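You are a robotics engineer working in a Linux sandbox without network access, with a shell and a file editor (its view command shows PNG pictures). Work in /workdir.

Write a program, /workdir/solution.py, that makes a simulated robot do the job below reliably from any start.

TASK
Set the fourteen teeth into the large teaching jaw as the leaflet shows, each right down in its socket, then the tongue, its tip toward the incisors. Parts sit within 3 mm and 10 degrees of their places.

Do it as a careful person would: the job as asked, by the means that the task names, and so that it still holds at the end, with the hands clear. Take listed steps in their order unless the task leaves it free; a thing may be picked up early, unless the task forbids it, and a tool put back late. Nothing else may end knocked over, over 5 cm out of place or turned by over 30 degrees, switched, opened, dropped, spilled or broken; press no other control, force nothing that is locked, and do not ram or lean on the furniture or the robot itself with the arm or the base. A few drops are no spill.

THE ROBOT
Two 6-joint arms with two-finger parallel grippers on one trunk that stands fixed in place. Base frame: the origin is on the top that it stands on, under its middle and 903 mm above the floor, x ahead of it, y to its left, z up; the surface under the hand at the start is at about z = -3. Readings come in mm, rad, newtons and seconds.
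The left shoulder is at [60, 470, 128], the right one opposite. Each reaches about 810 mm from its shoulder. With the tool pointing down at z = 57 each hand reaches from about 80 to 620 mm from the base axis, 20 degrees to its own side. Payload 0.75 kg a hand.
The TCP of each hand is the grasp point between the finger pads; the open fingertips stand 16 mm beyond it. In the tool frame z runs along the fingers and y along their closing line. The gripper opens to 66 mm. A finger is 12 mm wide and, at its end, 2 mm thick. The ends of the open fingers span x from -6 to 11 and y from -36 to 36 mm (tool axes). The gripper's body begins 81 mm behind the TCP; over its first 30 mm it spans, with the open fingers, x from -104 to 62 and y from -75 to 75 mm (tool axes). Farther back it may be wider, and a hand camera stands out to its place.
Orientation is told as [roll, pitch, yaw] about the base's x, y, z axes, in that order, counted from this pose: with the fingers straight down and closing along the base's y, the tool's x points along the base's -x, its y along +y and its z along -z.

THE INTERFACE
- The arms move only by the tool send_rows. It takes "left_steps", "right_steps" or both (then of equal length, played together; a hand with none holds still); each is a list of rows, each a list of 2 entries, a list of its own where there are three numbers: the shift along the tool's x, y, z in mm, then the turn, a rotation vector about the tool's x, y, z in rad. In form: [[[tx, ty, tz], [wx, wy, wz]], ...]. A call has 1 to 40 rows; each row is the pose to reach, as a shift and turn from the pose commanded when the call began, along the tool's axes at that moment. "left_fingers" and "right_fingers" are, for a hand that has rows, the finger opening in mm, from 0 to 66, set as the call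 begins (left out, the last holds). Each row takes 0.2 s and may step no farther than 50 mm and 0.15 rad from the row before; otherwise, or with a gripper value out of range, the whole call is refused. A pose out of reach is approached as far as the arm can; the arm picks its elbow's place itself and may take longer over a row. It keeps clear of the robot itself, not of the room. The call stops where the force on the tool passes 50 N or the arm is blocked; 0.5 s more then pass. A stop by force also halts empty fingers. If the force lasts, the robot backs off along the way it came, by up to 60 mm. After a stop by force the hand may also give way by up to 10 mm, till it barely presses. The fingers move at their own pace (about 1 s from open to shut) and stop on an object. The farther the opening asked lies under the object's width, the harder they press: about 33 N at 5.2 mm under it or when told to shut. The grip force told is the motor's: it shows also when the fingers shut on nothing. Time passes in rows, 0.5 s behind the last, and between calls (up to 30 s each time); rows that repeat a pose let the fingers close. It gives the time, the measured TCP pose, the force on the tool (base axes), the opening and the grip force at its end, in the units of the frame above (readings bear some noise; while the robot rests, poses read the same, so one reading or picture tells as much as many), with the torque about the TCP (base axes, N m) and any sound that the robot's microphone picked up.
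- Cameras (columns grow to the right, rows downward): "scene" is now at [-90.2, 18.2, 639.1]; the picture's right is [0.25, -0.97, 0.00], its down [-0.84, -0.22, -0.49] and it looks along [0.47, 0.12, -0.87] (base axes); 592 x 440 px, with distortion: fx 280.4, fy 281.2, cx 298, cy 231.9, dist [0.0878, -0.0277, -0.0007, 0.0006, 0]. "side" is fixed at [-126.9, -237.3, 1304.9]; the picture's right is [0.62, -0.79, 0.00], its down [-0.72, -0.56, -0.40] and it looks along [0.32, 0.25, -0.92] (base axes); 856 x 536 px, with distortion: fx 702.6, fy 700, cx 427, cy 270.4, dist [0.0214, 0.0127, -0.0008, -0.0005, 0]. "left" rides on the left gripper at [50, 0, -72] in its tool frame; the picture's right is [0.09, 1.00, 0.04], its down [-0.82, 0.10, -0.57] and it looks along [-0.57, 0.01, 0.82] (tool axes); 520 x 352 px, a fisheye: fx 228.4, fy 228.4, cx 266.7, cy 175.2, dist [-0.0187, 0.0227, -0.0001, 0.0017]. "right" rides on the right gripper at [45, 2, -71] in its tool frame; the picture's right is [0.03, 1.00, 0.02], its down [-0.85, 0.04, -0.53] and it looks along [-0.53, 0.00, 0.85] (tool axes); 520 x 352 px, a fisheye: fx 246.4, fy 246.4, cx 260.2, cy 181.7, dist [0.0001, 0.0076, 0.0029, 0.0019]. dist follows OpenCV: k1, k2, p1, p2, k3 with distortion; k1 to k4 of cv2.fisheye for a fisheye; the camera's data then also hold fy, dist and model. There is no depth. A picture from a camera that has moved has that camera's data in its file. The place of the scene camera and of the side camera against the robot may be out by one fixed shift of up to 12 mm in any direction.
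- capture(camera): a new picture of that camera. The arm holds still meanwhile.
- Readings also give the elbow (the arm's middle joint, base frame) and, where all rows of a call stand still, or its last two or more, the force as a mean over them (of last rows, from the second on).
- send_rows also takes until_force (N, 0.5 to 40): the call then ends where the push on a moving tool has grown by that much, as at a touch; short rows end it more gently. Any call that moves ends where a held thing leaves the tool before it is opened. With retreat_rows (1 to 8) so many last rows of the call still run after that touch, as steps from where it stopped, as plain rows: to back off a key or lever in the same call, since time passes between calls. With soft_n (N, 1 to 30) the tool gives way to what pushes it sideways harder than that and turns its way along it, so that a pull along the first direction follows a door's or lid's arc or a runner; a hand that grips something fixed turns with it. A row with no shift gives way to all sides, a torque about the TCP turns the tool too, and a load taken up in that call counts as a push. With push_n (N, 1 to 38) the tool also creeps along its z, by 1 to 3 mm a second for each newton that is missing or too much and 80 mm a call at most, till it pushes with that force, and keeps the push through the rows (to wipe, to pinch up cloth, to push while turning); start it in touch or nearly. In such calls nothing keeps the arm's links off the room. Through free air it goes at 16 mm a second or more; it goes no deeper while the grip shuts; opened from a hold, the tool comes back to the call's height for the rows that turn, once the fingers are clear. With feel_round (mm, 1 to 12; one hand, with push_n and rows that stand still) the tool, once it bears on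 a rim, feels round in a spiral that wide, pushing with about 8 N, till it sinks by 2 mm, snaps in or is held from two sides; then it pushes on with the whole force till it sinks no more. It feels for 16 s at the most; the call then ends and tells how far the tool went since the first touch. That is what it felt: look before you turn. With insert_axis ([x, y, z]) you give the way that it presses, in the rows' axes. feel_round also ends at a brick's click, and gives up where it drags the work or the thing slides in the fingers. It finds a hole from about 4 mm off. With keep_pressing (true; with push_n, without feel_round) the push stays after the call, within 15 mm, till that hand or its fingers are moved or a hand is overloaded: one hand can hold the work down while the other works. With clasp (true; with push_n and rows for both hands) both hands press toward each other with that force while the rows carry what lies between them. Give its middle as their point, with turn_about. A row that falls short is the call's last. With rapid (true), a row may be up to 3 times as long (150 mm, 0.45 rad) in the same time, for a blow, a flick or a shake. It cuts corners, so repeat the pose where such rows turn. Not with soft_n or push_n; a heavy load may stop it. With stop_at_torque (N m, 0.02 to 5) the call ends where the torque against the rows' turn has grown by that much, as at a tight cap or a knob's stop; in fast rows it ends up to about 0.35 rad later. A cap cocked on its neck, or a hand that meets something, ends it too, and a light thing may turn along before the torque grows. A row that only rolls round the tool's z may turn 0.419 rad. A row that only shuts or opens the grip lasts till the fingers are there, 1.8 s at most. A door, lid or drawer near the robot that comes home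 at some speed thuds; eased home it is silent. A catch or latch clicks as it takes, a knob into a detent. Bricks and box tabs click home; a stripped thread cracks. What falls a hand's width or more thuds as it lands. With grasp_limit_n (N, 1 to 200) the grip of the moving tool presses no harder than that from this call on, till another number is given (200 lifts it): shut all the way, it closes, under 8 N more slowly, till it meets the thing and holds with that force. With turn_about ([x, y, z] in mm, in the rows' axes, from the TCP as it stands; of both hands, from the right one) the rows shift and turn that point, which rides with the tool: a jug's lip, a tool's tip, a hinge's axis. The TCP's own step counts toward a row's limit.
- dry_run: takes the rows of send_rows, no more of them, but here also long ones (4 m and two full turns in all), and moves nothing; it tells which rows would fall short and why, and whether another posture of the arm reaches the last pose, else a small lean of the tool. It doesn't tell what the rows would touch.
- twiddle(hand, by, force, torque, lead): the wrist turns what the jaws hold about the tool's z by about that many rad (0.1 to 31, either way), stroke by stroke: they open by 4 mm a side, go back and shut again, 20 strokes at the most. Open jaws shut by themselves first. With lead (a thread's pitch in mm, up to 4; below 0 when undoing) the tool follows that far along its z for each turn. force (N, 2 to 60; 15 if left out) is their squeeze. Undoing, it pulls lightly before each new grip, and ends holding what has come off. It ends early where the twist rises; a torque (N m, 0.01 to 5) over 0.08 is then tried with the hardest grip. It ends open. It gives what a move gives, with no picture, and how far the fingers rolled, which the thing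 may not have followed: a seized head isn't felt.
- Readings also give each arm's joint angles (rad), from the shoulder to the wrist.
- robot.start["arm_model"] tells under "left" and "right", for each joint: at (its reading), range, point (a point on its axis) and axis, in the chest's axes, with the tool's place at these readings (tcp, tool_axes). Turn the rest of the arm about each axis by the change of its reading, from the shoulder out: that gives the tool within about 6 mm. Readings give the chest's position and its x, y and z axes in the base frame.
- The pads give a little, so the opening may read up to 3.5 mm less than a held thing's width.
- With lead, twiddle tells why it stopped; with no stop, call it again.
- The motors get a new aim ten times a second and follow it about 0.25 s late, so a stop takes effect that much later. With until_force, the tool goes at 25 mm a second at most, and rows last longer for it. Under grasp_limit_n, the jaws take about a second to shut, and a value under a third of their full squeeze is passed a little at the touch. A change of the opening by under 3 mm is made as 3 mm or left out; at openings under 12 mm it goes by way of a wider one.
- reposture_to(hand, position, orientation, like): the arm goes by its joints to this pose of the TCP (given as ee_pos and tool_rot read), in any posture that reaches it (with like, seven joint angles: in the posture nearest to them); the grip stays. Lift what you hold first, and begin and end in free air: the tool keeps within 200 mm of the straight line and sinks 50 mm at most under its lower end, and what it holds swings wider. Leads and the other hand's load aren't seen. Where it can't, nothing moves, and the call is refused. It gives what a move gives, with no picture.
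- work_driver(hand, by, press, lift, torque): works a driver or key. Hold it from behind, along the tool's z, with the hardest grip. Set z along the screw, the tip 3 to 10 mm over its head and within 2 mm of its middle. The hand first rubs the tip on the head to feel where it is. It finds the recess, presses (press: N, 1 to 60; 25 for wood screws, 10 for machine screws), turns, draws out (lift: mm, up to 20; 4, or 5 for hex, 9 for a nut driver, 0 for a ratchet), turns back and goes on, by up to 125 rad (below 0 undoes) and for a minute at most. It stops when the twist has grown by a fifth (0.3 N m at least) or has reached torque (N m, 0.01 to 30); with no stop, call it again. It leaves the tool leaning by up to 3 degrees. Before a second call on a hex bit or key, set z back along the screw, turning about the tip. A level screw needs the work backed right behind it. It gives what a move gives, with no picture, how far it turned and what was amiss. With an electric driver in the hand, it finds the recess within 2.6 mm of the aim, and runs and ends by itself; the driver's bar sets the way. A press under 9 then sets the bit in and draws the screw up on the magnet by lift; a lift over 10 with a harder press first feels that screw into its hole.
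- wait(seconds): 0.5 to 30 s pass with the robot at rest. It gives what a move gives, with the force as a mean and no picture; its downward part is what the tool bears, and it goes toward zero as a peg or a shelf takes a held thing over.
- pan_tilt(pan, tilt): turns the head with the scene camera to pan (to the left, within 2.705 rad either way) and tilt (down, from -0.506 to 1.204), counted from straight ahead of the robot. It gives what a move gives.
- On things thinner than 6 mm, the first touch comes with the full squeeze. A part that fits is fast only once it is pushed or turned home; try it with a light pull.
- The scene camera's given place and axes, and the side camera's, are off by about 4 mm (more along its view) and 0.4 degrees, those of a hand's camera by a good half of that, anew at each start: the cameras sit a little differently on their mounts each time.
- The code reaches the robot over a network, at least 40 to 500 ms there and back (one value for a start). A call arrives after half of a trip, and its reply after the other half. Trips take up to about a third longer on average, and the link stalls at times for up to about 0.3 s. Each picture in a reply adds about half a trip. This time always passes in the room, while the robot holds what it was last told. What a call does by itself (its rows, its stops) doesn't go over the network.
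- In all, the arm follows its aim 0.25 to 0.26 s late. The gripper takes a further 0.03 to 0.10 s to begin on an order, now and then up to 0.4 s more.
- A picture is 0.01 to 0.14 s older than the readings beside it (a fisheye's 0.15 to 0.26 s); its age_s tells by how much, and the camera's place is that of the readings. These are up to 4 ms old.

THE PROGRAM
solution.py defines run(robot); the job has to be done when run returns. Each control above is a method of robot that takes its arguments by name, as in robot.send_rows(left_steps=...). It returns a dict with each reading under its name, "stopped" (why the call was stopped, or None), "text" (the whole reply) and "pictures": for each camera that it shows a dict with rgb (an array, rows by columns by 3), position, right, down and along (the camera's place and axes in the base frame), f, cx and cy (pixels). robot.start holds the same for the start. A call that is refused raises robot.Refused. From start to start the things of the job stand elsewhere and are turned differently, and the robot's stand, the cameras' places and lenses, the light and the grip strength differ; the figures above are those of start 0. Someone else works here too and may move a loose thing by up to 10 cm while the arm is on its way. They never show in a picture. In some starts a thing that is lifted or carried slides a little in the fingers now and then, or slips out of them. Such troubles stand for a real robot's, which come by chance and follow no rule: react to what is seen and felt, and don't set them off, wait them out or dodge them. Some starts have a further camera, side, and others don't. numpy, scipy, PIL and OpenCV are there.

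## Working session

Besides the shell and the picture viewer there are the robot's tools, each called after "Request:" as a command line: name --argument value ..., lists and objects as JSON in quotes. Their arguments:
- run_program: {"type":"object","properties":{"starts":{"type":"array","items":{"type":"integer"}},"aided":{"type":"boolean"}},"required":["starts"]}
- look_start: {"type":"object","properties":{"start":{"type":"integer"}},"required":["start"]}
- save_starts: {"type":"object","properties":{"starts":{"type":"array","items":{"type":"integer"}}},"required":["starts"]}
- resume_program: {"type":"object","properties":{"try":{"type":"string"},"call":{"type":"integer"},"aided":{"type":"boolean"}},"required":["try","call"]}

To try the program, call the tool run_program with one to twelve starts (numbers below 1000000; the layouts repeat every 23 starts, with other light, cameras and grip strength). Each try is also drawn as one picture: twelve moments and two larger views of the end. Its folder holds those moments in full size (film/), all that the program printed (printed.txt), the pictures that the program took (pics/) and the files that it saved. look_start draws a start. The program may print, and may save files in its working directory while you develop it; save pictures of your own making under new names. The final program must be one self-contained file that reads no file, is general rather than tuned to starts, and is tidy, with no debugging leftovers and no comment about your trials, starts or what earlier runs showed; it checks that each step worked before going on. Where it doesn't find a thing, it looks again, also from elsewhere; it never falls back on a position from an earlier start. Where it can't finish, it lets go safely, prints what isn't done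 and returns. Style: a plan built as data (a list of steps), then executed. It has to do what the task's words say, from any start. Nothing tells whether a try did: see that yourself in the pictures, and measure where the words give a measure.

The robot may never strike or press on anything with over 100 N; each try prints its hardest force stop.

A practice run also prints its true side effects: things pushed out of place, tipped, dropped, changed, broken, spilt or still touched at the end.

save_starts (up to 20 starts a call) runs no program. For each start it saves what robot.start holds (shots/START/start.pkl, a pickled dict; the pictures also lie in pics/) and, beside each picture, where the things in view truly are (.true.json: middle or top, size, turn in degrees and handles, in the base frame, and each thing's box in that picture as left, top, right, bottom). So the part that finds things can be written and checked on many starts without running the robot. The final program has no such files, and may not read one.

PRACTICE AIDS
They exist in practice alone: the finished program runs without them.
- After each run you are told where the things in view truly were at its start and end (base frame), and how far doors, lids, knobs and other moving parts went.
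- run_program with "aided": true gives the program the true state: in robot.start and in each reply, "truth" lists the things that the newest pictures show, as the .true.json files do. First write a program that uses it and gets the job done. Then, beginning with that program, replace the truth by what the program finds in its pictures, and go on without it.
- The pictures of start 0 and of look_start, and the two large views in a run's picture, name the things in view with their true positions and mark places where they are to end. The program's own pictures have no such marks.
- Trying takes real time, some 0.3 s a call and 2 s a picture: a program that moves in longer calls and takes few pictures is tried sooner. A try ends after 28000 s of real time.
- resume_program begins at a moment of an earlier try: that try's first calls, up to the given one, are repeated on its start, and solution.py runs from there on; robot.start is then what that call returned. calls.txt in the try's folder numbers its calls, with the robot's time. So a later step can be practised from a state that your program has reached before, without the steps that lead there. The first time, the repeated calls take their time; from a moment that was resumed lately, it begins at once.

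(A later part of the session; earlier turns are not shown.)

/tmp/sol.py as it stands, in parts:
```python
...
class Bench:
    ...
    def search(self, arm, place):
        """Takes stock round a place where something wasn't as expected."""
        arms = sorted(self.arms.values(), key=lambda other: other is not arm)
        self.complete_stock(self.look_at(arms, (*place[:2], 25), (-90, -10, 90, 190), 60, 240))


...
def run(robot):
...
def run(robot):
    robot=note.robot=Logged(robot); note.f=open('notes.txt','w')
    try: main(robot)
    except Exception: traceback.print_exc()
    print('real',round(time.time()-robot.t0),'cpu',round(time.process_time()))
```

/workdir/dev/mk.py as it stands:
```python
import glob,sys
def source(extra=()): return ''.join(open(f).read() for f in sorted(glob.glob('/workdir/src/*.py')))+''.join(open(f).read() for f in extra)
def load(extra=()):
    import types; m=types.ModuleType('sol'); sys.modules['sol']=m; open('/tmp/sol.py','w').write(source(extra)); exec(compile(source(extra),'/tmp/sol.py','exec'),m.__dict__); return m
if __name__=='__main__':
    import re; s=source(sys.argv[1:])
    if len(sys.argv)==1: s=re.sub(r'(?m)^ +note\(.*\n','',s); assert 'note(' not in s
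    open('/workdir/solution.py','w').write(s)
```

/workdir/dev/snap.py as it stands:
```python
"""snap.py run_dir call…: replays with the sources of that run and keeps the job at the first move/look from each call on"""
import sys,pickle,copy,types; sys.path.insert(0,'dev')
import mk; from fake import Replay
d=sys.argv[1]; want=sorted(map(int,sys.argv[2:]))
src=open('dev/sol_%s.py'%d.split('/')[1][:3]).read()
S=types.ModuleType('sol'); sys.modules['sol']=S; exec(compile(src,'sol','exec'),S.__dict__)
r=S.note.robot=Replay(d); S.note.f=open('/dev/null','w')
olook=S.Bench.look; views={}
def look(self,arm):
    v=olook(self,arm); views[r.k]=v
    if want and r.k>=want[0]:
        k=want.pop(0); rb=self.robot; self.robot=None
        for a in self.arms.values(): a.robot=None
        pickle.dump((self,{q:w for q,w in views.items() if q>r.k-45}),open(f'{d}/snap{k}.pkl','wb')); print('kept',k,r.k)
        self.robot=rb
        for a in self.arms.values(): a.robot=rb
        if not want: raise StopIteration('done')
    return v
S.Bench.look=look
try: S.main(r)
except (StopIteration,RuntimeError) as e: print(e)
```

Request:
run_program --starts '[1,3,6,7,9,13,17,20,22,16]' --aided true

```text
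start 1: the program ran to its end; ended at 1302 s after 611 calls; force stops 0; side effects: none; picture: runs/018_start1/film.png
truly, at the start (base frame, mm): large incisor middle [270.0, 111.0, 27.0], turned -145.0 degrees; large incisor middle [286.0, -233.0, 27.0], turned 113.0 degrees; large canine middle [336.0, 207.0, 36.0], turned 80.0 degrees; large premolar middle [214.0, -230.0, 28.0], turned 173.0 degrees; large premolar middle [485.0, -102.0, 20.0], turned -88.0 degrees; large molar middle [342.0, -249.0, 25.0], turned -27.0 degrees; large molar middle [356.0, 250.0, 25.0], turned -156.0 degrees; large incisor middle [298.0, -271.0, 27.0], turned 35.0 degrees; large incisor middle [398.0, 203.0, 30.0], turned 0.0 degrees; large canine middle [246.0, -210.0, 36.0], turned -137.0 degrees; large premolar middle [216.0, 208.0, 20.0], turned 63.0 degrees; large premolar middle [239.0, -318.0, 28.0], turned -138.0 degrees; large molar middle [424.0, 162.0, 25.0], turned -49.0 degrees; large molar middle [330.0, 127.0, 29.0], turned -104.0 degrees; model tongue middle [431.0, -266.0, 24.0], turned -94.0 degrees; large teaching jaw middle [359.0, -46.0, 28.0], turned -94.0 degrees
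truly, at the end (base frame, mm): large incisor middle [301.0, -69.0, 55.0], turned -68.0 degrees; large incisor middle [297.0, -33.0, 55.0], turned 78.0 degrees; large canine middle [316.0, 0.0, 54.0], turned 44.0 degrees; large premolar middle [354.0, 21.0, 53.0], turned -159.0 degrees; large premolar middle [346.0, -113.0, 53.0], turned -26.0 degrees; large molar middle [371.0, -124.0, 54.0], turned -17.0 degrees; large molar middle [382.0, 28.0, 54.0], turned 11.0 degrees; large incisor middle [296.0, -51.0, 55.0], turned -85.0 degrees; large incisor middle [304.0, -16.0, 55.0], turned -119.0 degrees; large canine middle [311.0, -86.0, 54.0], turned -51.0 degrees; large premolar middle [334.0, 12.0, 53.0], turned 29.0 degrees; large premolar middle [327.0, -101.0, 53.0], turned 143.0 degrees; large molar middle [404.0, -131.0, 54.0], turned -11.0 degrees; large molar middle [414.0, 32.0, 54.0], turned 6.0 degrees; model tongue middle [535.0, -42.0, 12.0], turned 86.0 degrees; rumpled scrub top middle [376.0, 435.0, 35.0], its own corners (two of the hem, then the upper outer ends) [[379.0, 341.0, -6.0], [358.0, 447.0, -8.0], [500.0, 347.0, 3.0], [312.0, 370.0, -8.0]], the middle of its top edge [416.0, 543.0, -4.0], 12% lying open
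Could not yet set the tongue
Could not get all parts to sit in their places
Not in place: the tongue
real 1411 cpu 159

start 3: the program ran to its end; ended at 1355 s after 594 calls; force stops 0; side effects: none; picture: runs/018_start3/film.png
truly, at the start (base frame, mm): large incisor middle [250.0, 69.0, 32.0], turned -43.0 degrees; large incisor middle [277.0, -261.0, 32.0], turned -84.0 degrees; large canine middle [269.0, 176.0, 38.0], turned -156.0 degrees; large premolar middle [207.0, -292.0, 25.0], turned 77.0 degrees; large premolar middle [467.0, -21.0, 33.0], turned 52.0 degrees; large molar middle [338.0, -301.0, 30.0], turned -85.0 degrees; large molar middle [208.0, 237.0, 22.0], turned 132.0 degrees; large incisor middle [306.0, -339.0, 36.0], turned 60.0 degrees; large incisor middle [363.0, 203.0, 32.0], turned -176.0 degrees; large canine middle [246.0, -258.0, 41.0], turned 63.0 degrees; large premolar middle [347.0, 231.0, 25.0], turned -148.0 degrees; large premolar middle [227.0, -340.0, 33.0], turned -6.0 degrees; large molar middle [443.0, 141.0, 30.0], turned -101.0 degrees; large molar middle [300.0, 93.0, 34.0], turned 80.0 degrees; model tongue middle [440.0, -298.0, 29.0], turned -88.0 degrees; large teaching jaw middle [346.0, -80.0, 33.0], turned -88.0 degrees
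truly, at the end (base frame, mm): large incisor middle [289.0, -109.0, 61.0], turned -63.0 degrees; large incisor middle [277.0, -261.0, 32.0], turned -84.0 degrees; large canine middle [297.0, -38.0, 59.0], turned -131.0 degrees; large premolar middle [314.0, -23.0, 58.0], turned 36.0 degrees; large premolar middle [335.0, -11.0, 58.0], turned 22.0 degrees; large molar middle [367.0, -157.0, 59.0], turned 167.0 degrees; large molar middle [400.0, -163.0, 59.0], turned 175.0 degrees; large incisor middle [283.0, -91.0, 61.0], turned -76.0 degrees; large incisor middle [282.0, -73.0, 61.0], turned -96.0 degrees; large canine middle [300.0, -125.0, 59.0], turned -41.0 degrees; large premolar middle [339.0, -149.0, 58.0], turned 159.0 degrees; large premolar middle [318.0, -139.0, 58.0], turned 149.0 degrees; large molar middle [395.0, 5.0, 59.0], turned 7.0 degrees; large molar middle [362.0, -2.0, 59.0], turned -167.0 degrees; model tongue middle [441.0, -298.0, 29.0], turned -88.0 degrees; rumpled scrub top middle [319.0, 401.0, 39.0], its own corners (two of the hem, then the upper outer ends) [[329.0, 307.0, -2.0], [299.0, 411.0, -4.0], [450.0, 324.0, 7.0], [261.0, 330.0, -4.0]], the middle of its top edge [348.0, 512.0, 0.0], 12% lying open
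Could not yet set the incisors
Could not get all teeth right down in their sockets
Not in place: the left incisor in socket 2 from the front
Not in place: the tongue
real 1455 cpu 134

start 6: the program ran to its end; ended at 1689 s after 700 calls; force stops 0; side effects: none; picture: runs/018_start6/film.png
truly, at the start (base frame, mm): large incisor middle [250.0, 109.0, 34.0], turned -174.0 degrees; large incisor middle [336.0, -203.0, 31.0], turned -29.0 degrees; large canine middle [310.0, 219.0, 36.0], turned 53.0 degrees; large premolar middle [214.0, -36.0, 24.0], turned 20.0 degrees; large premolar middle [482.0, 43.0, 24.0], turned 135.0 degrees; large molar middle [379.0, -220.0, 31.0], turned 4.0 degrees; large molar middle [205.0, 169.0, 21.0], turned 96.0 degrees; large incisor middle [348.0, -293.0, 31.0], turned 56.0 degrees; large incisor middle [368.0, 195.0, 34.0], turned -56.0 degrees; large canine middle [269.0, -226.0, 39.0], turned 79.0 degrees; large premolar middle [215.0, 64.0, 24.0], turned -174.0 degrees; large premolar middle [241.0, -287.0, 31.0], turned 90.0 degrees; large molar middle [433.0, 158.0, 28.0], turned 39.0 degrees; large molar middle [305.0, 140.0, 28.0], turned 9.0 degrees; model tongue middle [456.0, -259.0, 28.0], turned -87.0 degrees; large teaching jaw middle [360.0, -53.0, 32.0], turned -87.0 degrees
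truly, at the end (base frame, mm): large incisor middle [305.0, -81.0, 58.0], turned -61.0 degrees; large incisor middle [298.0, -47.0, 58.0], turned 85.0 degrees; large canine middle [312.0, -14.0, 57.0], turned 52.0 degrees; large premolar middle [334.0, -110.0, 56.0], turned -29.0 degrees; large premolar middle [347.0, 13.0, 56.0], turned -152.0 degrees; large molar middle [381.0, -126.0, 57.0], turned -10.0 degrees; large molar middle [-8.0, 117.0, 7.0], turned 13.0 degrees; large incisor middle [300.0, -64.0, 58.0], turned -79.0 degrees; large incisor middle [302.0, -30.0, 58.0], turned 64.0 degrees; large canine middle [317.0, -97.0, 57.0], turned 138.0 degrees; large premolar middle [354.0, -119.0, 56.0], turned 161.0 degrees; large premolar middle [328.0, 1.0, 56.0], turned -144.0 degrees; large molar middle [373.0, 23.0, 57.0], turned 18.0 degrees; large molar middle [404.0, 30.0, 57.0], turned 10.0 degrees; model tongue middle [457.0, -258.0, 28.0], turned -87.0 degrees; rumpled scrub top middle [319.0, 427.0, 39.0], its own corners (two of the hem, then the upper outer ends) [[332.0, 334.0, -1.0], [299.0, 437.0, -3.0], [452.0, 355.0, 7.0], [263.0, 355.0, -4.0]], the middle of its top edge [344.0, 540.0, 0.0], 12% lying open
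Could not yet set the molars
Could not get all teeth right down in their sockets
Not in place: the right molar in socket 7 from the front
Not in place: the tongue
real 1840 cpu 352

start 7: the program ran to its end; ended at 1428 s after 598 calls; force stops 0; side effects: none; picture: runs/018_start7/film.png
truly, at the start (base frame, mm): large incisor middle [255.0, 118.0, 29.0], turned -30.0 degrees; large incisor middle [309.0, -243.0, 32.0], turned -176.0 degrees; large canine middle [316.0, 173.0, 37.0], turned 122.0 degrees; large premolar middle [231.0, -330.0, 29.0], turned -107.0 degrees; large premolar middle [339.0, 57.0, 29.0], turned 155.0 degrees; large molar middle [385.0, -270.0, 26.0], turned 98.0 degrees; large molar middle [488.0, 235.0, 19.0], turned 34.0 degrees; large incisor middle [279.0, -322.0, 29.0], turned 107.0 degrees; large incisor middle [357.0, 175.0, 29.0], turned -136.0 degrees; large canine middle [276.0, -240.0, 34.0], turned 9.0 degrees; large premolar middle [211.0, 158.0, 22.0], turned 161.0 degrees; large premolar middle [202.0, -120.0, 22.0], turned 49.0 degrees; large molar middle [458.0, 122.0, 26.0], turned -63.0 degrees; large molar middle [327.0, 121.0, 26.0], turned -161.0 degrees; model tongue middle [439.0, -286.0, 26.0], turned -90.0 degrees; large teaching jaw middle [354.0, -75.0, 30.0], turned -90.0 degrees
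truly, at the end (base frame, mm): large incisor middle [299.0, -100.0, 56.0], turned 115.0 degrees; large incisor middle [294.0, -83.0, 56.0], turned -83.0 degrees; large canine middle [310.0, -32.0, 55.0], turned 51.0 degrees; large premolar middle [326.0, -18.0, 54.0], turned -148.0 degrees; large premolar middle [346.0, -8.0, 54.0], turned -155.0 degrees; large molar middle [372.0, -149.0, 55.0], turned 166.0 degrees; large molar middle [514.0, 183.0, 6.0], turned 68.0 degrees; large incisor middle [294.0, -66.0, 56.0], turned 79.0 degrees; large incisor middle [299.0, -49.0, 56.0], turned 65.0 degrees; large canine middle [309.0, -117.0, 55.0], turned -48.0 degrees; large premolar middle [346.0, -141.0, 54.0], turned -19.0 degrees; large premolar middle [326.0, -130.0, 54.0], turned 146.0 degrees; large molar middle [372.0, 0.0, 55.0], turned 14.0 degrees; large molar middle [405.0, 6.0, 55.0], turned 7.0 degrees; model tongue middle [439.0, -286.0, 26.0], turned -90.0 degrees; rumpled scrub top middle [342.0, 407.0, 37.0], its own corners (two of the hem, then the upper outer ends) [[350.0, 313.0, -4.0], [323.0, 418.0, -5.0], [471.0, 326.0, 5.0], [282.0, 338.0, -6.0]], the middle of its top edge [375.0, 518.0, -2.0], 12% lying open
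Could not yet set the molars
Could not get all teeth right down in their sockets
Not in place: the right molar in socket 7 from the front
Not in place: the tongue
real 1529 cpu 155

start 9: the program ran to its end; ended at 1415 s after 618 calls; force stops 0; side effects: none; picture: runs/018_start9/film.png
truly, at the start (base frame, mm): large incisor middle [260.0, 171.0, 28.0], turned 0.0 degrees; large incisor middle [309.0, -177.0, 25.0], turned -107.0 degrees; large canine middle [319.0, 267.0, 31.0], turned 62.0 degrees; large premolar middle [502.0, -272.0, 19.0], turned -163.0 degrees; large premolar middle [395.0, 205.0, 26.0], turned 164.0 degrees; large molar middle [360.0, -160.0, 27.0], turned 99.0 degrees; large molar middle [440.0, 312.0, 16.0], turned -59.0 degrees; large incisor middle [305.0, -237.0, 29.0], turned 47.0 degrees; large incisor middle [357.0, 248.0, 25.0], turned 89.0 degrees; large canine middle [232.0, -154.0, 31.0], turned 90.0 degrees; large premolar middle [211.0, 319.0, 19.0], turned 34.0 degrees; large premolar middle [211.0, -291.0, 19.0], turned 112.0 degrees; large molar middle [466.0, 159.0, 23.0], turned 139.0 degrees; large molar middle [329.0, 206.0, 23.0], turned 166.0 degrees; model tongue middle [433.0, -204.0, 22.0], turned -91.0 degrees; large teaching jaw middle [354.0, 5.0, 26.0], turned -91.0 degrees
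truly, at the end (base frame, mm): large incisor middle [300.0, 31.0, 52.0], turned 62.0 degrees; large incisor middle [295.0, -3.0, 52.0], turned 100.0 degrees; large canine middle [311.0, 47.0, 51.0], turned 46.0 degrees; large premolar middle [345.0, -60.0, 50.0], turned -25.0 degrees; large premolar middle [328.0, 59.0, 50.0], turned 32.0 degrees; large molar middle [370.0, -69.0, 51.0], turned -16.0 degrees; large molar middle [373.0, 78.0, 51.0], turned -167.0 degrees; large incisor middle [299.0, -20.0, 52.0], turned -65.0 degrees; large incisor middle [295.0, 14.0, 52.0], turned 81.0 degrees; large canine middle [310.0, -36.0, 51.0], turned -52.0 degrees; large premolar middle [347.0, 69.0, 50.0], turned -158.0 degrees; large premolar middle [326.0, -49.0, 50.0], turned -34.0 degrees; large molar middle [405.0, 82.0, 51.0], turned -174.0 degrees; large molar middle [402.0, -75.0, 51.0], turned 173.0 degrees; model tongue middle [433.0, -204.0, 22.0], turned -91.0 degrees; rumpled scrub top middle [351.0, 486.0, 34.0], its own corners (two of the hem, then the upper outer ends) [[357.0, 392.0, -6.0], [332.0, 497.0, -8.0], [478.0, 403.0, 2.0], [290.0, 419.0, -9.0]], the middle of its top edge [385.0, 596.0, -5.0], 12% lying open
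Could not yet set the incisors
Could not get all teeth right down in their sockets
Not in place: the right incisor in socket 2 from the front
Not in place: the tongue
real 1534 cpu 185

start 13: the program ran to its end; ended at 1553 s after 673 calls; force stops 0; side effects: none; picture: runs/018_start13/film.png
truly, at the start (base frame, mm): large incisor middle [245.0, 93.0, 37.0], turned -177.0 degrees; large incisor middle [333.0, -244.0, 37.0], turned -85.0 degrees; large canine middle [303.0, 156.0, 40.0], turned -89.0 degrees; large premolar middle [226.0, -313.0, 27.0], turned 79.0 degrees; large premolar middle [358.0, 124.0, 35.0], turned 87.0 degrees; large molar middle [389.0, -239.0, 35.0], turned 5.0 degrees; large molar middle [229.0, -72.0, 32.0], turned -23.0 degrees; large incisor middle [322.0, -329.0, 34.0], turned 125.0 degrees; large incisor middle [343.0, 189.0, 34.0], turned 97.0 degrees; large canine middle [277.0, -249.0, 43.0], turned 67.0 degrees; large premolar middle [188.0, 176.0, 27.0], turned -57.0 degrees; large premolar middle [258.0, -369.0, 35.0], turned 83.0 degrees; large molar middle [433.0, 110.0, 36.0], turned 107.0 degrees; large molar middle [308.0, 99.0, 35.0], turned 102.0 degrees; model tongue middle [470.0, -276.0, 31.0], turned -85.0 degrees; large teaching jaw middle [363.0, -69.0, 35.0], turned -85.0 degrees
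truly, at the end (base frame, mm): large incisor middle [301.0, -66.0, 62.0], turned -93.0 degrees; large incisor middle [302.0, -83.0, 62.0], turned -76.0 degrees; large canine middle [314.0, -31.0, 61.0], turned -127.0 degrees; large premolar middle [329.0, -14.0, 60.0], turned 38.0 degrees; large premolar middle [360.0, -136.0, 60.0], turned -18.0 degrees; large molar middle [388.0, -143.0, 61.0], turned -8.0 degrees; large molar middle [422.0, -146.0, 61.0], turned -1.0 degrees; large incisor middle [309.0, -101.0, 62.0], turned 121.0 degrees; large incisor middle [304.0, -48.0, 62.0], turned 70.0 degrees; large canine middle [322.0, -116.0, 61.0], turned -44.0 degrees; large premolar middle [348.0, -3.0, 60.0], turned -149.0 degrees; large premolar middle [340.0, -129.0, 60.0], turned 152.0 degrees; large molar middle [406.0, 18.0, 61.0], turned 12.0 degrees; large molar middle [374.0, 9.0, 61.0], turned -161.0 degrees; model tongue middle [519.0, -51.0, 44.0], turned 5.0 degrees; rumpled scrub top middle [305.0, 410.0, 41.0], its own corners (two of the hem, then the upper outer ends) [[322.0, 317.0, 1.0], [286.0, 418.0, -1.0], [442.0, 342.0, 10.0], [252.0, 335.0, -1.0]], the middle of its top edge [327.0, 523.0, 3.0], 12% lying open
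Could not yet set the tongue
Could not get all parts to sit in their places
Not in place: the tongue
real 1643 cpu 177

start 17: the program ran to its end; ended at 1537 s after 610 calls; force stops 0; side effects: none; picture: runs/018_start17/film.png
truly, at the start (base frame, mm): large incisor middle [270.0, 100.0, 29.0], turned 48.0 degrees; large incisor middle [314.0, -243.0, 32.0], turned -6.0 degrees; large canine middle [313.0, 187.0, 38.0], turned -106.0 degrees; large premolar middle [225.0, -197.0, 30.0], turned 0.0 degrees; large premolar middle [362.0, 127.0, 30.0], turned -40.0 degrees; large molar middle [393.0, -282.0, 27.0], turned 72.0 degrees; large molar middle [477.0, 206.0, 27.0], turned 81.0 degrees; large incisor middle [335.0, -321.0, 29.0], turned -55.0 degrees; large incisor middle [371.0, 207.0, 29.0], turned 50.0 degrees; large canine middle [233.0, -258.0, 35.0], turned 150.0 degrees; large premolar middle [230.0, 244.0, 22.0], turned 162.0 degrees; large premolar middle [240.0, -350.0, 30.0], turned -69.0 degrees; large molar middle [437.0, 146.0, 27.0], turned 80.0 degrees; large molar middle [315.0, 105.0, 30.0], turned 100.0 degrees; model tongue middle [450.0, -285.0, 26.0], turned -89.0 degrees; large teaching jaw middle [358.0, -68.0, 30.0], turned -89.0 degrees
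truly, at the end (base frame, mm): large incisor middle [300.0, -42.0, 58.0], turned 66.0 degrees; large incisor middle [295.0, -78.0, 58.0], turned -82.0 degrees; large canine middle [311.0, -25.0, 56.0], turned -126.0 degrees; large premolar middle [330.0, -126.0, 55.0], turned -32.0 degrees; large premolar middle [348.0, 0.0, 55.0], turned 24.0 degrees; large molar middle [378.0, -145.0, 56.0], turned -11.0 degrees; large molar middle [408.0, 17.0, 56.0], turned 7.0 degrees; large incisor middle [301.0, -96.0, 58.0], turned -66.0 degrees; large incisor middle [295.0, -60.0, 58.0], turned 82.0 degrees; large canine middle [312.0, -113.0, 56.0], turned -48.0 degrees; large premolar middle [350.0, -136.0, 55.0], turned 156.0 degrees; large premolar middle [328.0, -10.0, 55.0], turned 34.0 degrees; large molar middle [375.0, 10.0, 56.0], turned -165.0 degrees; large molar middle [411.0, -151.0, 56.0], turned -7.0 degrees; model tongue middle [363.0, -201.0, 28.0], turned -178.0 degrees; rumpled scrub top middle [336.0, 413.0, 36.0], its own corners (two of the hem, then the upper outer ends) [[346.0, 320.0, -4.0], [317.0, 424.0, -6.0], [466.0, 335.0, 4.0], [277.0, 343.0, -7.0]], the middle of its top edge [366.0, 525.0, -3.0], 12% lying open
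Could not yet set the tongue
Could not get all parts to sit in their places
Not in place: the tongue
real 1590 cpu 166

start 20: the program ran to its end; ended at 1495 s after 618 calls; force stops 0; side effects: none; picture: runs/018_start20/film.png
truly, at the start (base frame, mm): large incisor middle [248.0, 119.0, 36.0], turned 125.0 degrees; large incisor middle [298.0, -243.0, 40.0], turned 7.0 degrees; large canine middle [313.0, 178.0, 45.0], turned 66.0 degrees; large premolar middle [206.0, -42.0, 29.0], turned 163.0 degrees; large premolar middle [356.0, 149.0, 37.0], turned -139.0 degrees; large molar middle [354.0, -244.0, 37.0], turned -98.0 degrees; large molar middle [489.0, 237.0, 26.0], turned -129.0 degrees; large incisor middle [319.0, -307.0, 36.0], turned -135.0 degrees; large incisor middle [382.0, 200.0, 36.0], turned -12.0 degrees; large canine middle [219.0, -250.0, 42.0], turned 170.0 degrees; large premolar middle [193.0, 67.0, 29.0], turned -24.0 degrees; large premolar middle [487.0, -323.0, 29.0], turned -57.0 degrees; large molar middle [472.0, 117.0, 34.0], turned -141.0 degrees; large molar middle [295.0, 46.0, 34.0], turned -140.0 degrees; model tongue middle [430.0, -289.0, 33.0], turned -91.0 degrees; large teaching jaw middle [348.0, -73.0, 37.0], turned -91.0 degrees
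truly, at the end (base frame, mm): large incisor middle [290.0, -98.0, 64.0], turned 117.0 degrees; large incisor middle [286.0, -63.0, 64.0], turned 76.0 degrees; large canine middle [303.0, -30.0, 63.0], turned 50.0 degrees; large premolar middle [318.0, -129.0, 62.0], turned 146.0 degrees; large premolar middle [340.0, -6.0, 62.0], turned 22.0 degrees; large molar middle [364.0, -150.0, 63.0], turned 166.0 degrees; large molar middle [471.0, 156.0, 34.0], turned -98.0 degrees; large incisor middle [285.0, -81.0, 64.0], turned 99.0 degrees; large incisor middle [291.0, -46.0, 64.0], turned -117.0 degrees; large canine middle [301.0, -115.0, 63.0], turned 131.0 degrees; large premolar middle [320.0, -16.0, 62.0], turned -147.0 degrees; large premolar middle [337.0, -140.0, 62.0], turned -24.0 degrees; large molar middle [400.0, 8.0, 63.0], turned -174.0 degrees; large molar middle [397.0, -156.0, 63.0], turned 174.0 degrees; model tongue middle [430.0, -289.0, 33.0], turned -91.0 degrees; rumpled scrub top middle [344.0, 409.0, 44.0], its own corners (two of the hem, then the upper outer ends) [[350.0, 315.0, 3.0], [325.0, 420.0, 2.0], [471.0, 326.0, 12.0], [283.0, 341.0, 1.0]], the middle of its top edge [378.0, 519.0, 5.0], 12% lying open
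Could not yet set the molars
Could not get all teeth right down in their sockets
Not in place: the left molar in socket 6 from the front
Not in place: the tongue
real 1616 cpu 187

start 22: the program ran to its end; ended at 1465 s after 622 calls; force stops 0; side effects: none; picture: runs/018_start22/film.png
truly, at the start (base frame, mm): large incisor middle [216.0, 76.0, 27.0], turned 97.0 degrees; large incisor middle [288.0, -220.0, 27.0], turned -80.0 degrees; large canine middle [283.0, 156.0, 33.0], turned 28.0 degrees; large premolar middle [249.0, -366.0, 28.0], turned 39.0 degrees; large premolar middle [459.0, 52.0, 20.0], turned 174.0 degrees; large molar middle [360.0, -241.0, 29.0], turned 105.0 degrees; large molar middle [377.0, 233.0, 25.0], turned 149.0 degrees; large incisor middle [292.0, -337.0, 27.0], turned -109.0 degrees; large incisor middle [321.0, 205.0, 27.0], turned -34.0 degrees; large canine middle [248.0, -250.0, 36.0], turned -166.0 degrees; large premolar middle [208.0, -49.0, 28.0], turned 44.0 degrees; large premolar middle [262.0, -304.0, 28.0], turned 114.0 degrees; large molar middle [447.0, 107.0, 25.0], turned 160.0 degrees; large molar middle [284.0, 99.0, 28.0], turned 88.0 degrees; model tongue middle [441.0, -279.0, 24.0], turned -85.0 degrees; large teaching jaw middle [337.0, -70.0, 28.0], turned -85.0 degrees
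truly, at the end (base frame, mm): large incisor middle [278.0, -47.0, 55.0], turned 69.0 degrees; large incisor middle [273.0, -66.0, 55.0], turned -93.0 degrees; large canine middle [287.0, -31.0, 54.0], turned 52.0 degrees; large premolar middle [304.0, -15.0, 53.0], turned 38.0 degrees; large premolar middle [323.0, -3.0, 53.0], turned -152.0 degrees; large molar middle [394.0, -148.0, 54.0], turned 177.0 degrees; large molar middle [361.0, -145.0, 54.0], turned -10.0 degrees; large incisor middle [275.0, -83.0, 55.0], turned 104.0 degrees; large incisor middle [282.0, -101.0, 55.0], turned -61.0 degrees; large canine middle [295.0, -116.0, 54.0], turned 137.0 degrees; large premolar middle [333.0, -138.0, 53.0], turned 161.0 degrees; large premolar middle [313.0, -129.0, 53.0], turned -30.0 degrees; large molar middle [382.0, 17.0, 54.0], turned -168.0 degrees; large molar middle [349.0, 8.0, 54.0], turned -162.0 degrees; model tongue middle [403.0, -268.0, 16.0], turned -132.0 degrees; rumpled scrub top middle [286.0, 410.0, 34.0], its own corners (two of the hem, then the upper outer ends) [[301.0, 317.0, -6.0], [266.0, 419.0, -8.0], [421.0, 340.0, 2.0], [232.0, 336.0, -8.0]], the middle of its top edge [309.0, 522.0, -5.0], 12% lying open
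Could not yet set the tongue
Could not get all parts to sit in their places
Not in place: the tongue
real 1538 cpu 145

start 16: the program ran to its end; ended at 1627 s after 703 calls; force stops 0; side effects: none; picture: runs/018_start16/film.png
truly, at the start (base frame, mm): large incisor middle [233.0, 95.0, 36.0], turned 76.0 degrees; large incisor middle [298.0, -250.0, 36.0], turned 50.0 degrees; large canine middle [309.0, 156.0, 38.0], turned 50.0 degrees; large premolar middle [195.0, -251.0, 26.0], turned 140.0 degrees; large premolar middle [495.0, -54.0, 4.0], turned -177.0 degrees; large molar middle [355.0, -294.0, 31.0], turned 13.0 degrees; large molar middle [181.0, 209.0, 23.0], turned -49.0 degrees; large incisor middle [281.0, -334.0, 33.0], turned -72.0 degrees; large incisor middle [348.0, 207.0, 33.0], turned 87.0 degrees; large canine middle [242.0, -251.0, 42.0], turned -168.0 degrees; large premolar middle [485.0, 204.0, 26.0], turned -26.0 degrees; large premolar middle [217.0, -148.0, 33.0], turned -159.0 degrees; large molar middle [423.0, 100.0, 33.0], turned 1.0 degrees; large molar middle [331.0, 121.0, 31.0], turned -81.0 degrees; model tongue middle [433.0, -291.0, 30.0], turned -89.0 degrees; large teaching jaw middle [340.0, -75.0, 34.0], turned -89.0 degrees
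truly, at the end (base frame, mm): large incisor middle [284.0, -102.0, 61.0], turned 118.0 degrees; large incisor middle [278.0, -86.0, 61.0], turned -80.0 degrees; large canine middle [293.0, -33.0, 60.0], turned -134.0 degrees; large premolar middle [330.0, -6.0, 59.0], turned 24.0 degrees; large premolar middle [333.0, -143.0, 59.0], turned 155.0 degrees; large molar middle [360.0, -151.0, 60.0], turned -12.0 degrees; large molar middle [394.0, -157.0, 60.0], turned 174.0 degrees; large incisor middle [277.0, -67.0, 61.0], turned -95.0 degrees; large incisor middle [283.0, -50.0, 61.0], turned 66.0 degrees; large canine middle [295.0, -119.0, 60.0], turned 129.0 degrees; large premolar middle [310.0, -18.0, 59.0], turned -146.0 degrees; large premolar middle [313.0, -133.0, 59.0], turned -33.0 degrees; large molar middle [357.0, 2.0, 60.0], turned 14.0 degrees; large molar middle [390.0, 9.0, 60.0], turned -172.0 degrees; model tongue middle [177.0, -252.0, 14.0], turned -69.0 degrees; rumpled scrub top middle [316.0, 406.0, 40.0], its own corners (two of the hem, then the upper outer ends) [[326.0, 312.0, 0.0], [297.0, 416.0, -2.0], [447.0, 329.0, 8.0], [258.0, 335.0, -3.0]], the middle of its top edge [345.0, 517.0, 1.0], 12% lying open
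Could not yet set the tongue
Could not get all parts to sit in their places
Not in place: the tongue
real 1756 cpu 166
```

```bash
cd /workdir && export OMP_NUM_THREADS=1 && cat > dev/b2.py <<'E'
"""very short: drops and what came of them"""
import sys,subprocess,re
t=subprocess.run(['python3','dev/brief.py']+sys.argv[1:],capture_output=True,text=True).stdout
t=re.sub(r' c\.[6-9]\d/\d+(~[12]\.\d+)?(?= |\n)| w-?0\.\d/[012]\.\d+| t\.[5-9]\d(~[12]\.\d+)?| e\[.*?\]| p\[.*?\] [\d.-]+| I\.[6-9]\d(?= )| weak:\w+0\.[45]\d/\d+~0\.\d+','',t)
t=re.sub(r' *\n +',' ',t); t=re.sub(r'\d+ hitch \d+ FAILED \d+ ','',t); t=re.sub(r'DROP at \[ *(-?\d+)\.\d? +(-?\d+)\.\d? +(-?\d+)\.\d? *\]',r'DROP z\3',t)
print('\n'.join(l for l in t.splitlines() if not re.search(r'>seat -?\d+,-?\d+ [\d.]+ *$',l)))
E
python3 dev/b2.py runs/018_start{1,3,6,7,9}
```

```text
##### runs/018_start1 19 moves
 41 stock v16 n15 ton(212 86 30 t5 m0.63)
41 mol(202 -3 40 t1 m0.81) right y10 >seat 75,17 2.62 52 DROP z123 stock v4 n15 mol(198 -31 14 t76 m0.72)
151 mol(198 -31 14 t76 m0.72) right rough90 >table 121,-160 4.17 161 STOPPED send_rows stopped in row 6 (right hand): the held thing left the tool; the commanded pose is now the measured one 163 FAILED 173 stock v4 n15 mol(198 -36 14 t76 m0.71)
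173 mol(198 -36 14 t76 m0.71) right rough-90 >table 119,-160 8.50 182 DROP z43 stock v4 n15 mol(125 -211 6 t77 m0.75)
539 ton(213 87 30 t1 m0.63) right y10 >seat 0,38 2.76 549 DROP z193 stock v4 n15 ton(-13 174 7 t174 m0.77) 575 stock v6 n15 589 stock v6 n15 603 stock v6 n15 
##### runs/018_start3 19 moves
 41 stock v16 n15 mol(-213 100 40 t1 m0.64) can(173 -71 46 t1 m0.62) inc(251 -46 47 t1 m0.63)
41 mol(214 -13 41 t1 m0.73) right y10 >seat 75,17 2.62 51 DROP z144 stock v4 n15 mol(208 -53 15 t76 m0.70)
63 mol(-170 -39 44 t0 m0.75) left y20 >seat -75,17 3.12 73 DROP z169 stock v4 n15 mol(-122 -14 40 t1 m0.69)
86 mol(-122 -14 40 t1 m0.69) left y10 >seat -75,17 3.20 97 DROP z123 stock v4 n15 
137 mol(-312 -125 33 t1 m0.77) left x50 >seat 75,17 6.30 146 DROP z142 stock v4 n15 mol(-117 -131 14 t65 m0.71)
159 mol(-117 -131 14 t65 m0.71) right x50 >seat 81,50 6.09 181 jaw moved? False 0.49 178
190 mol(209 -53 15 t76 m0.70) right rough105 >table 60,-160 7.53 201 DROP z60 stock v4 n15 mol(60 -198 5 t78 m0.72)
213 mol(60 -198 5 t78 m0.72) right x50 >holder 170,9 12 c.66/143~4.54
322 pre(-55 121 45 t2 m0.67) right y20 >seat -66,-8 3.18 t.00
##### runs/018_start6 19 moves
68 mol(-199 -44 41 t0 m0.81) left y10 >seat -75,17 2.76 78 DROP z138 stock v4 n15 mol(-122 -45 15 t76 m0.72)
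115 mol(-233 -143 33 t0 m0.75) left y10 >seat -81,50 3.11 c.00/81 122 FAILED 131 stock v4 n15 mol(-142 -188 4 t77 m0.65)
161 mol(-142 -188 4 t77 m0.65) left x-30 >holder -170,-38 12.05 c.80/48~4.13 c.57/70 171 DROP z79 173 FAILED 184 stock v4 n15 mol(-13 -257 8 t79 m0.62)
210 mol(-244 -199 7 t76 m0) left x-50 >holder -170,-38 13.46 224 DROP z152 stock v4 n14 272 stock v20 n14 304 stock v34 n14 340 stock v50 n14 
400 pre(-127 -139 38 t0 m0.77) right y10 >seat 66,-8 3 415 DROP z192 stock v4 n14 pre(-26 -49 104 t0 m0.79)
427 pre(-26 -49 104 t0 m0.79) right y20 >seat 66,-8 3.33 441 DROP z125 t.15 stock v4 n15 inc(174 206 62 t75 m0.52)
##### runs/018_start7 20 moves
66 mol(-313 135 32 t1 m0.70) left y20 >seat -75,17 3.15 76 DROP z156 stock v4 n15 mol(-260 175 8 t75 m0.68)
114 mol(-198 -28 41 t0 m0.74) left y20 >seat -81,50 3.38 123 DROP z99 125 FAILED 135 stock v4 n15 mol(-197 -68 14 t77 m0.73)
135 mol(-197 -68 14 t77 m0.73) left x50 >holder -170,85 12.58 147 DROP z134 149 FAILED weak:pre0.16/147~1.66 weak:inc0.08/121~1.77 159 stock v4 n15 mol(-216 -105 16 t74 m0.74) pre(-251 -182 2 t82 m0.77) inc(-168 -162 1 t98 m0.78)
159 mol(-216 -105 16 t74 m0.74) left y-40 >seat -81,50 10.98 168 DROP z69 170 FAILED 180 stock v4 n15 mol(-211 -109 15 t74 m0.74)
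180 mol(-211 -109 15 t74 m0.74) left y50 >seat -81,50 10.05 c.49/81
289 pre(-250 -182 2 t82 m0.77) left y50 >seat 66,-8 9.63 297 DROP z56 299 FAILED 310 stock v4 n15 pre(-245 -178 2 t82 m0.73)
310 pre(-245 -178 2 t82 m0.73) left y50 >seat 66,-8 10.40 t.40
491 inc(-241 -176 1 t82 m0) left y60 >holder -170,-101 14.46 510 jaw moved? False 0.32 50
##### runs/018_start9 21 moves
163 pre(282 159 37 t0 m0.66) right y10 >seat 56,-28 2.71 173 DROP z147 stock v4 n15 pre(152 -21 11 t81 m0.66)
254 pre(191 -180 2 t81 m0) right y-60 >seat 66,-8 10.86 265 DROP z45 267 FAILED 277 stock v4 n15 pre(168 -189 2 t82 m0.78)
335 can(166 -122 52 t0 m0.77) right y-0 >seat 42,-45 4.14 345 DROP z122 stock v4 n15 can(163 -121 52 t0 m0.71)
427 inc(251 -45 48 t0 m0.68) right y-0 >seat 26,-56 3.54 437 DROP z169 stock v4 n15 inc(83 -52 6 t108 m0.54)
472 inc(83 -52 6 t108 m0.54) right rough-105 >table 246,-161 14.16 c.00/0 c.00/0 487 FAILED 496 stock v4 n15 inc(63 -81 22 t92 m0.53)
496 inc(63 -81 22 t92 m0.53) right x50 >holder 170,-45 12.73 I.79[-0.7 -0.1 0.3|-15 -2 -11]
537 inc(170 -46 46 t0 m0.75) right y-0 >seat 26,-56 3.67 552 DROP z98 stock v4 n15 can(-28 88 8 t95 m0.56) 578 stock v6 n15 592 stock v6 n15 606 stock v6 n15 
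```

```bash
cd /workdir && export OMP_NUM_THREADS=1 && python3 dev/b2.py runs/018_start{13,17,20,22,16} | cut -c1-260; for s in 1 3 6 7 9 13 17 20 22 16; do echo $s $(tail -1 runs/018_start$s/notes.txt | cut -d' ' -f1); done > /tmp/ends.txt; cat /tmp/ends.txt | tr '\n' ';'
(cat /tmp/ends.txt | while read s k; do x=""; [ $s = 7 ] && x="135 140 146"; [ $s = 6 ] && x="161 169 240 460"; [ $s = 9 ] && x="472 496 564"; [ $s = 1 ] && x="151"; echo runs/018_start$s $x $k; done | xargs -P2 -L1 python3 dev/snap.py > /tmp/snap.txt 2>&1 &)
```

```text
##### runs/018_start13 23 moves
66 mol(-9 -132 40 t1 m0.78) right y10 >seat 81,50 2.61 75 DROP z142 stock v4 n15 
110 mol(-170 85 45 t0 m0.79) left y20 >seat -81,50 3 c.55/72 120 DROP z178 stock v4 n15 mol(-183 53 14 t77 m0.67)
237 pre(287 -131 46 t1 m0.74) right y10 >seat 56,-28 2.67 247 DROP z154 stock v4 n15 
282 pre(-190 12 45 t1 m0.79) left y10 >seat -66,-8 3.51 292 DROP z181 stock v4 n15 pre(-166 55 11 t80 m0.71)
348 pre(-241 -177 4 t81 m0) left x-50 >holder -250,-101 14.38 356 DROP z65 358 FAILED 368 stock v4 n15 pre(-246 -200 4 t80 m0.78)
592 ton(212 86 31 t2 m0.81) right y10 >seat 0,38 2.60 605 DROP z159 stock v4 n15 ton(-4 158 31 t135 m0.72) 631 stock v6 n15 645 stock v6 n15 659 stock v6 n15 
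##### runs/018_start17 18 moves
89 mol(-265 121 40 t1 m0.72) left y20 >seat -81,50 3.10 101 DROP z120 stock v4 n15 
147 pre(124 -132 45 t0 m0.78) right y10 >seat 56,-28 2.60 159 DROP z127 stock v4 n15 
219 pre(-307 -119 38 t1 m0.72) left y50 >seat 66,-8 8.25 t.46~1.60
249 can(184 -125 52 t1 m0.72) right y-0 >seat 42,-45 3.43 260 DROP z187 stock v4 n15 can(101 -127 9 t84 m0.82)
298 can(101 -127 9 t84 m0.82) right x70 >holder 170,-101 13.78 309 DROP z59 311 FAILED weak:mol0.35/30~0.98 322 stock v4 n14 can(98 -129 9 t84 m0.83) 357 stock v20 n15 
419 inc(170 -45 47 t0 m0.72) right x10 >seat 9,-61 3.06 430 DROP z120 stock v4 n15 
442 inc(248 -27 44 t1 m0.66) right y-0 >seat 26,-56 3.19 t.00
526 ton(213 86 31 t1 m0.82) right y-0 >seat 0,38 2.71 543 DROP z166 stock v4 n15 ton(127 4 22 t144 m0.73) 568 stock v6 n15 582 stock v6 n15 596 stock v6 n15 
##### runs/018_start20 19 moves
97 mol(-312 135 32 t1 m0.75) left y20 >seat -75,17 2.88 107 DROP z174 stock v4 n15 mol(-226 120 14 t63 m0.76)
120 mol(-192 121 40 t1 m0.76) left y10 >seat -75,17 3.41 130 DROP z165 stock v4 n15 mol(-137 151 7 t75 m0.74)
143 mol(-226 120 14 t63 m0.76) left x70 >seat -81,50 6.76 w-0.1/3.02 156 DROP z116 158 FAILED 168 stock v4 n15 mol(-231 118 10 t179 m0.79)
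225 pre(-28 -142 38 t1 m0.82) right y10 >seat 56,-28 2.64 241 DROP z92 241 hitch
264 pre(246 144 38 t0 m0.75) right y10 >seat -56,-28 2.68 276 DROP z99 278 FAILED 288 stock v4 n15 pre(312 176 4 t80 m0.74)
343 pre(312 176 4 t80 m0.74) right x50 >holder 250,9 13.25 L[-1.9 -0.7 0.1|1 -1 0]
##### runs/018_start22 19 moves
66 mol(-170 -39 44 t0 m0.82) left y10 >seat -75,17 2.78 80 DROP z180 stock v4 n15 
153 mol(-170 -39 44 t1 m0.87) right y20 >seat 75,17 3.11 169 DROP z138 stock v4 n15 
215 pre(-32 -126 45 t1 m0.72) right y10 >seat -56,-28 2.77 226 DROP z158 stock v4 n15 pre(-24 -169 1 t94 m0.70)
238 pre(285 -109 45 t0 m0.73) right y-0 >seat -56,-28 3 250 DROP z98 252 FAILED 262 stock v4 n15 
318 pre(-24 -169 1 t94 m0.70) right y-80 >table 209,-191 17.65 324 jaw moved? False 0.34 61
343 pre(167 -190 1 t81 m0) right y50 >seat 66,-8 6.57 t.43
374 can(170 -101 55 t0 m0.75) right y-0 >seat 42,-45 3.43 383 DROP z149 stock v4 n15 
538 ton(212 86 31 t1 m0.85) right y10 >seat 0,38 2.59 555 DROP z160 stock v4 n15 ton(196 47 21 t51 m0.76) 580 stock v6 n15 594 stock v6 n15 608 stock v6 n15 
##### runs/018_start16 22 moves
 41 stock v16 n15 pre(-17 168 1 t83 m0.75)
207 pre(169 -147 38 t0 m0.75) right y10 >seat -56,-28 2.78 216 DROP z146 stock v4 n15 pre(89 -193 3 t81 m0.76)
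228 pre(-271 148 37 t1 m0.71) left y20 >seat -56,-28 3.30 245 DROP z154 stock v4 n15 
314 pre(-14 -188 3 t80 m0) right y50 >seat 66,-8 6.55 t.48
368 can(-228 -25 52 t2 m0.77) left y-0 >seat -42,-45 4.24 382 DROP z166 stock v4 n15 can(-227 31 10 t83 m0.84)
421 can(-241 -213 3 t81 m0) left level70 >holder 170,-101 19.90
552 inc(-277 14 43 t1 m0.72) left y10 >seat -26,-56 4.43 564 DROP z149 stock v4 n15 591 stock v6 n15 
591 ton(213 86 31 t0 m0.83) right y-0 >seat 0,38 2.64 602 DROP z167 stock v4 n15 ton(124 -7 23 t138 m0.73)
614 ton(124 -7 23 t138 m0.73) right rough-135 >table 211,-190 18.46 w-1.1/1.67 c.00/173 640 FAILED 650 stock v4 n15 ton(167 -160 12 t52 m0.72) 663 stock v6 n15 677 stock v6 n15 691 stock v6 n15 
1 603;3 582;6 688;7 586;9 606;13 659;17 596;20 606;22 608;16 691;
```

```bash
cd /workdir && python3 dev/mk.py && wc -l solution.py src/*.py && grep -n "stress\|DROPS\|note(" solution.py | head; cat /tmp/snap.txt | tail -30; ls; ls runs 2>/dev/null | tail -30
```

```text
  1934 solution.py
   149 src/a_geometry.py
   100 src/b_camera.py
   327 src/c_kit.py
    80 src/d_gripper.py
    65 src/e_parts.py
   291 src/f_seeing.py
   171 src/g_motion.py
   287 src/h_bench.py
   184 src/i_planner.py
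   294 src/j_job.py
  3882 total
dev
pics
runs
shots
solution.py
src
start0
summ.py
v
012_start15
012_start8
013_start15
014_start15
015_start0
015_start16
016_start0
016_start16
017_start10
017_start11
017_start12
017_start14
017_start15
017_start18
017_start19
017_start2
017_start21
017_start4
017_start5
017_start8
018_start1
018_start13
018_start16
018_start17
018_start20
018_start22
018_start3
018_start6
018_start7
018_start9
```

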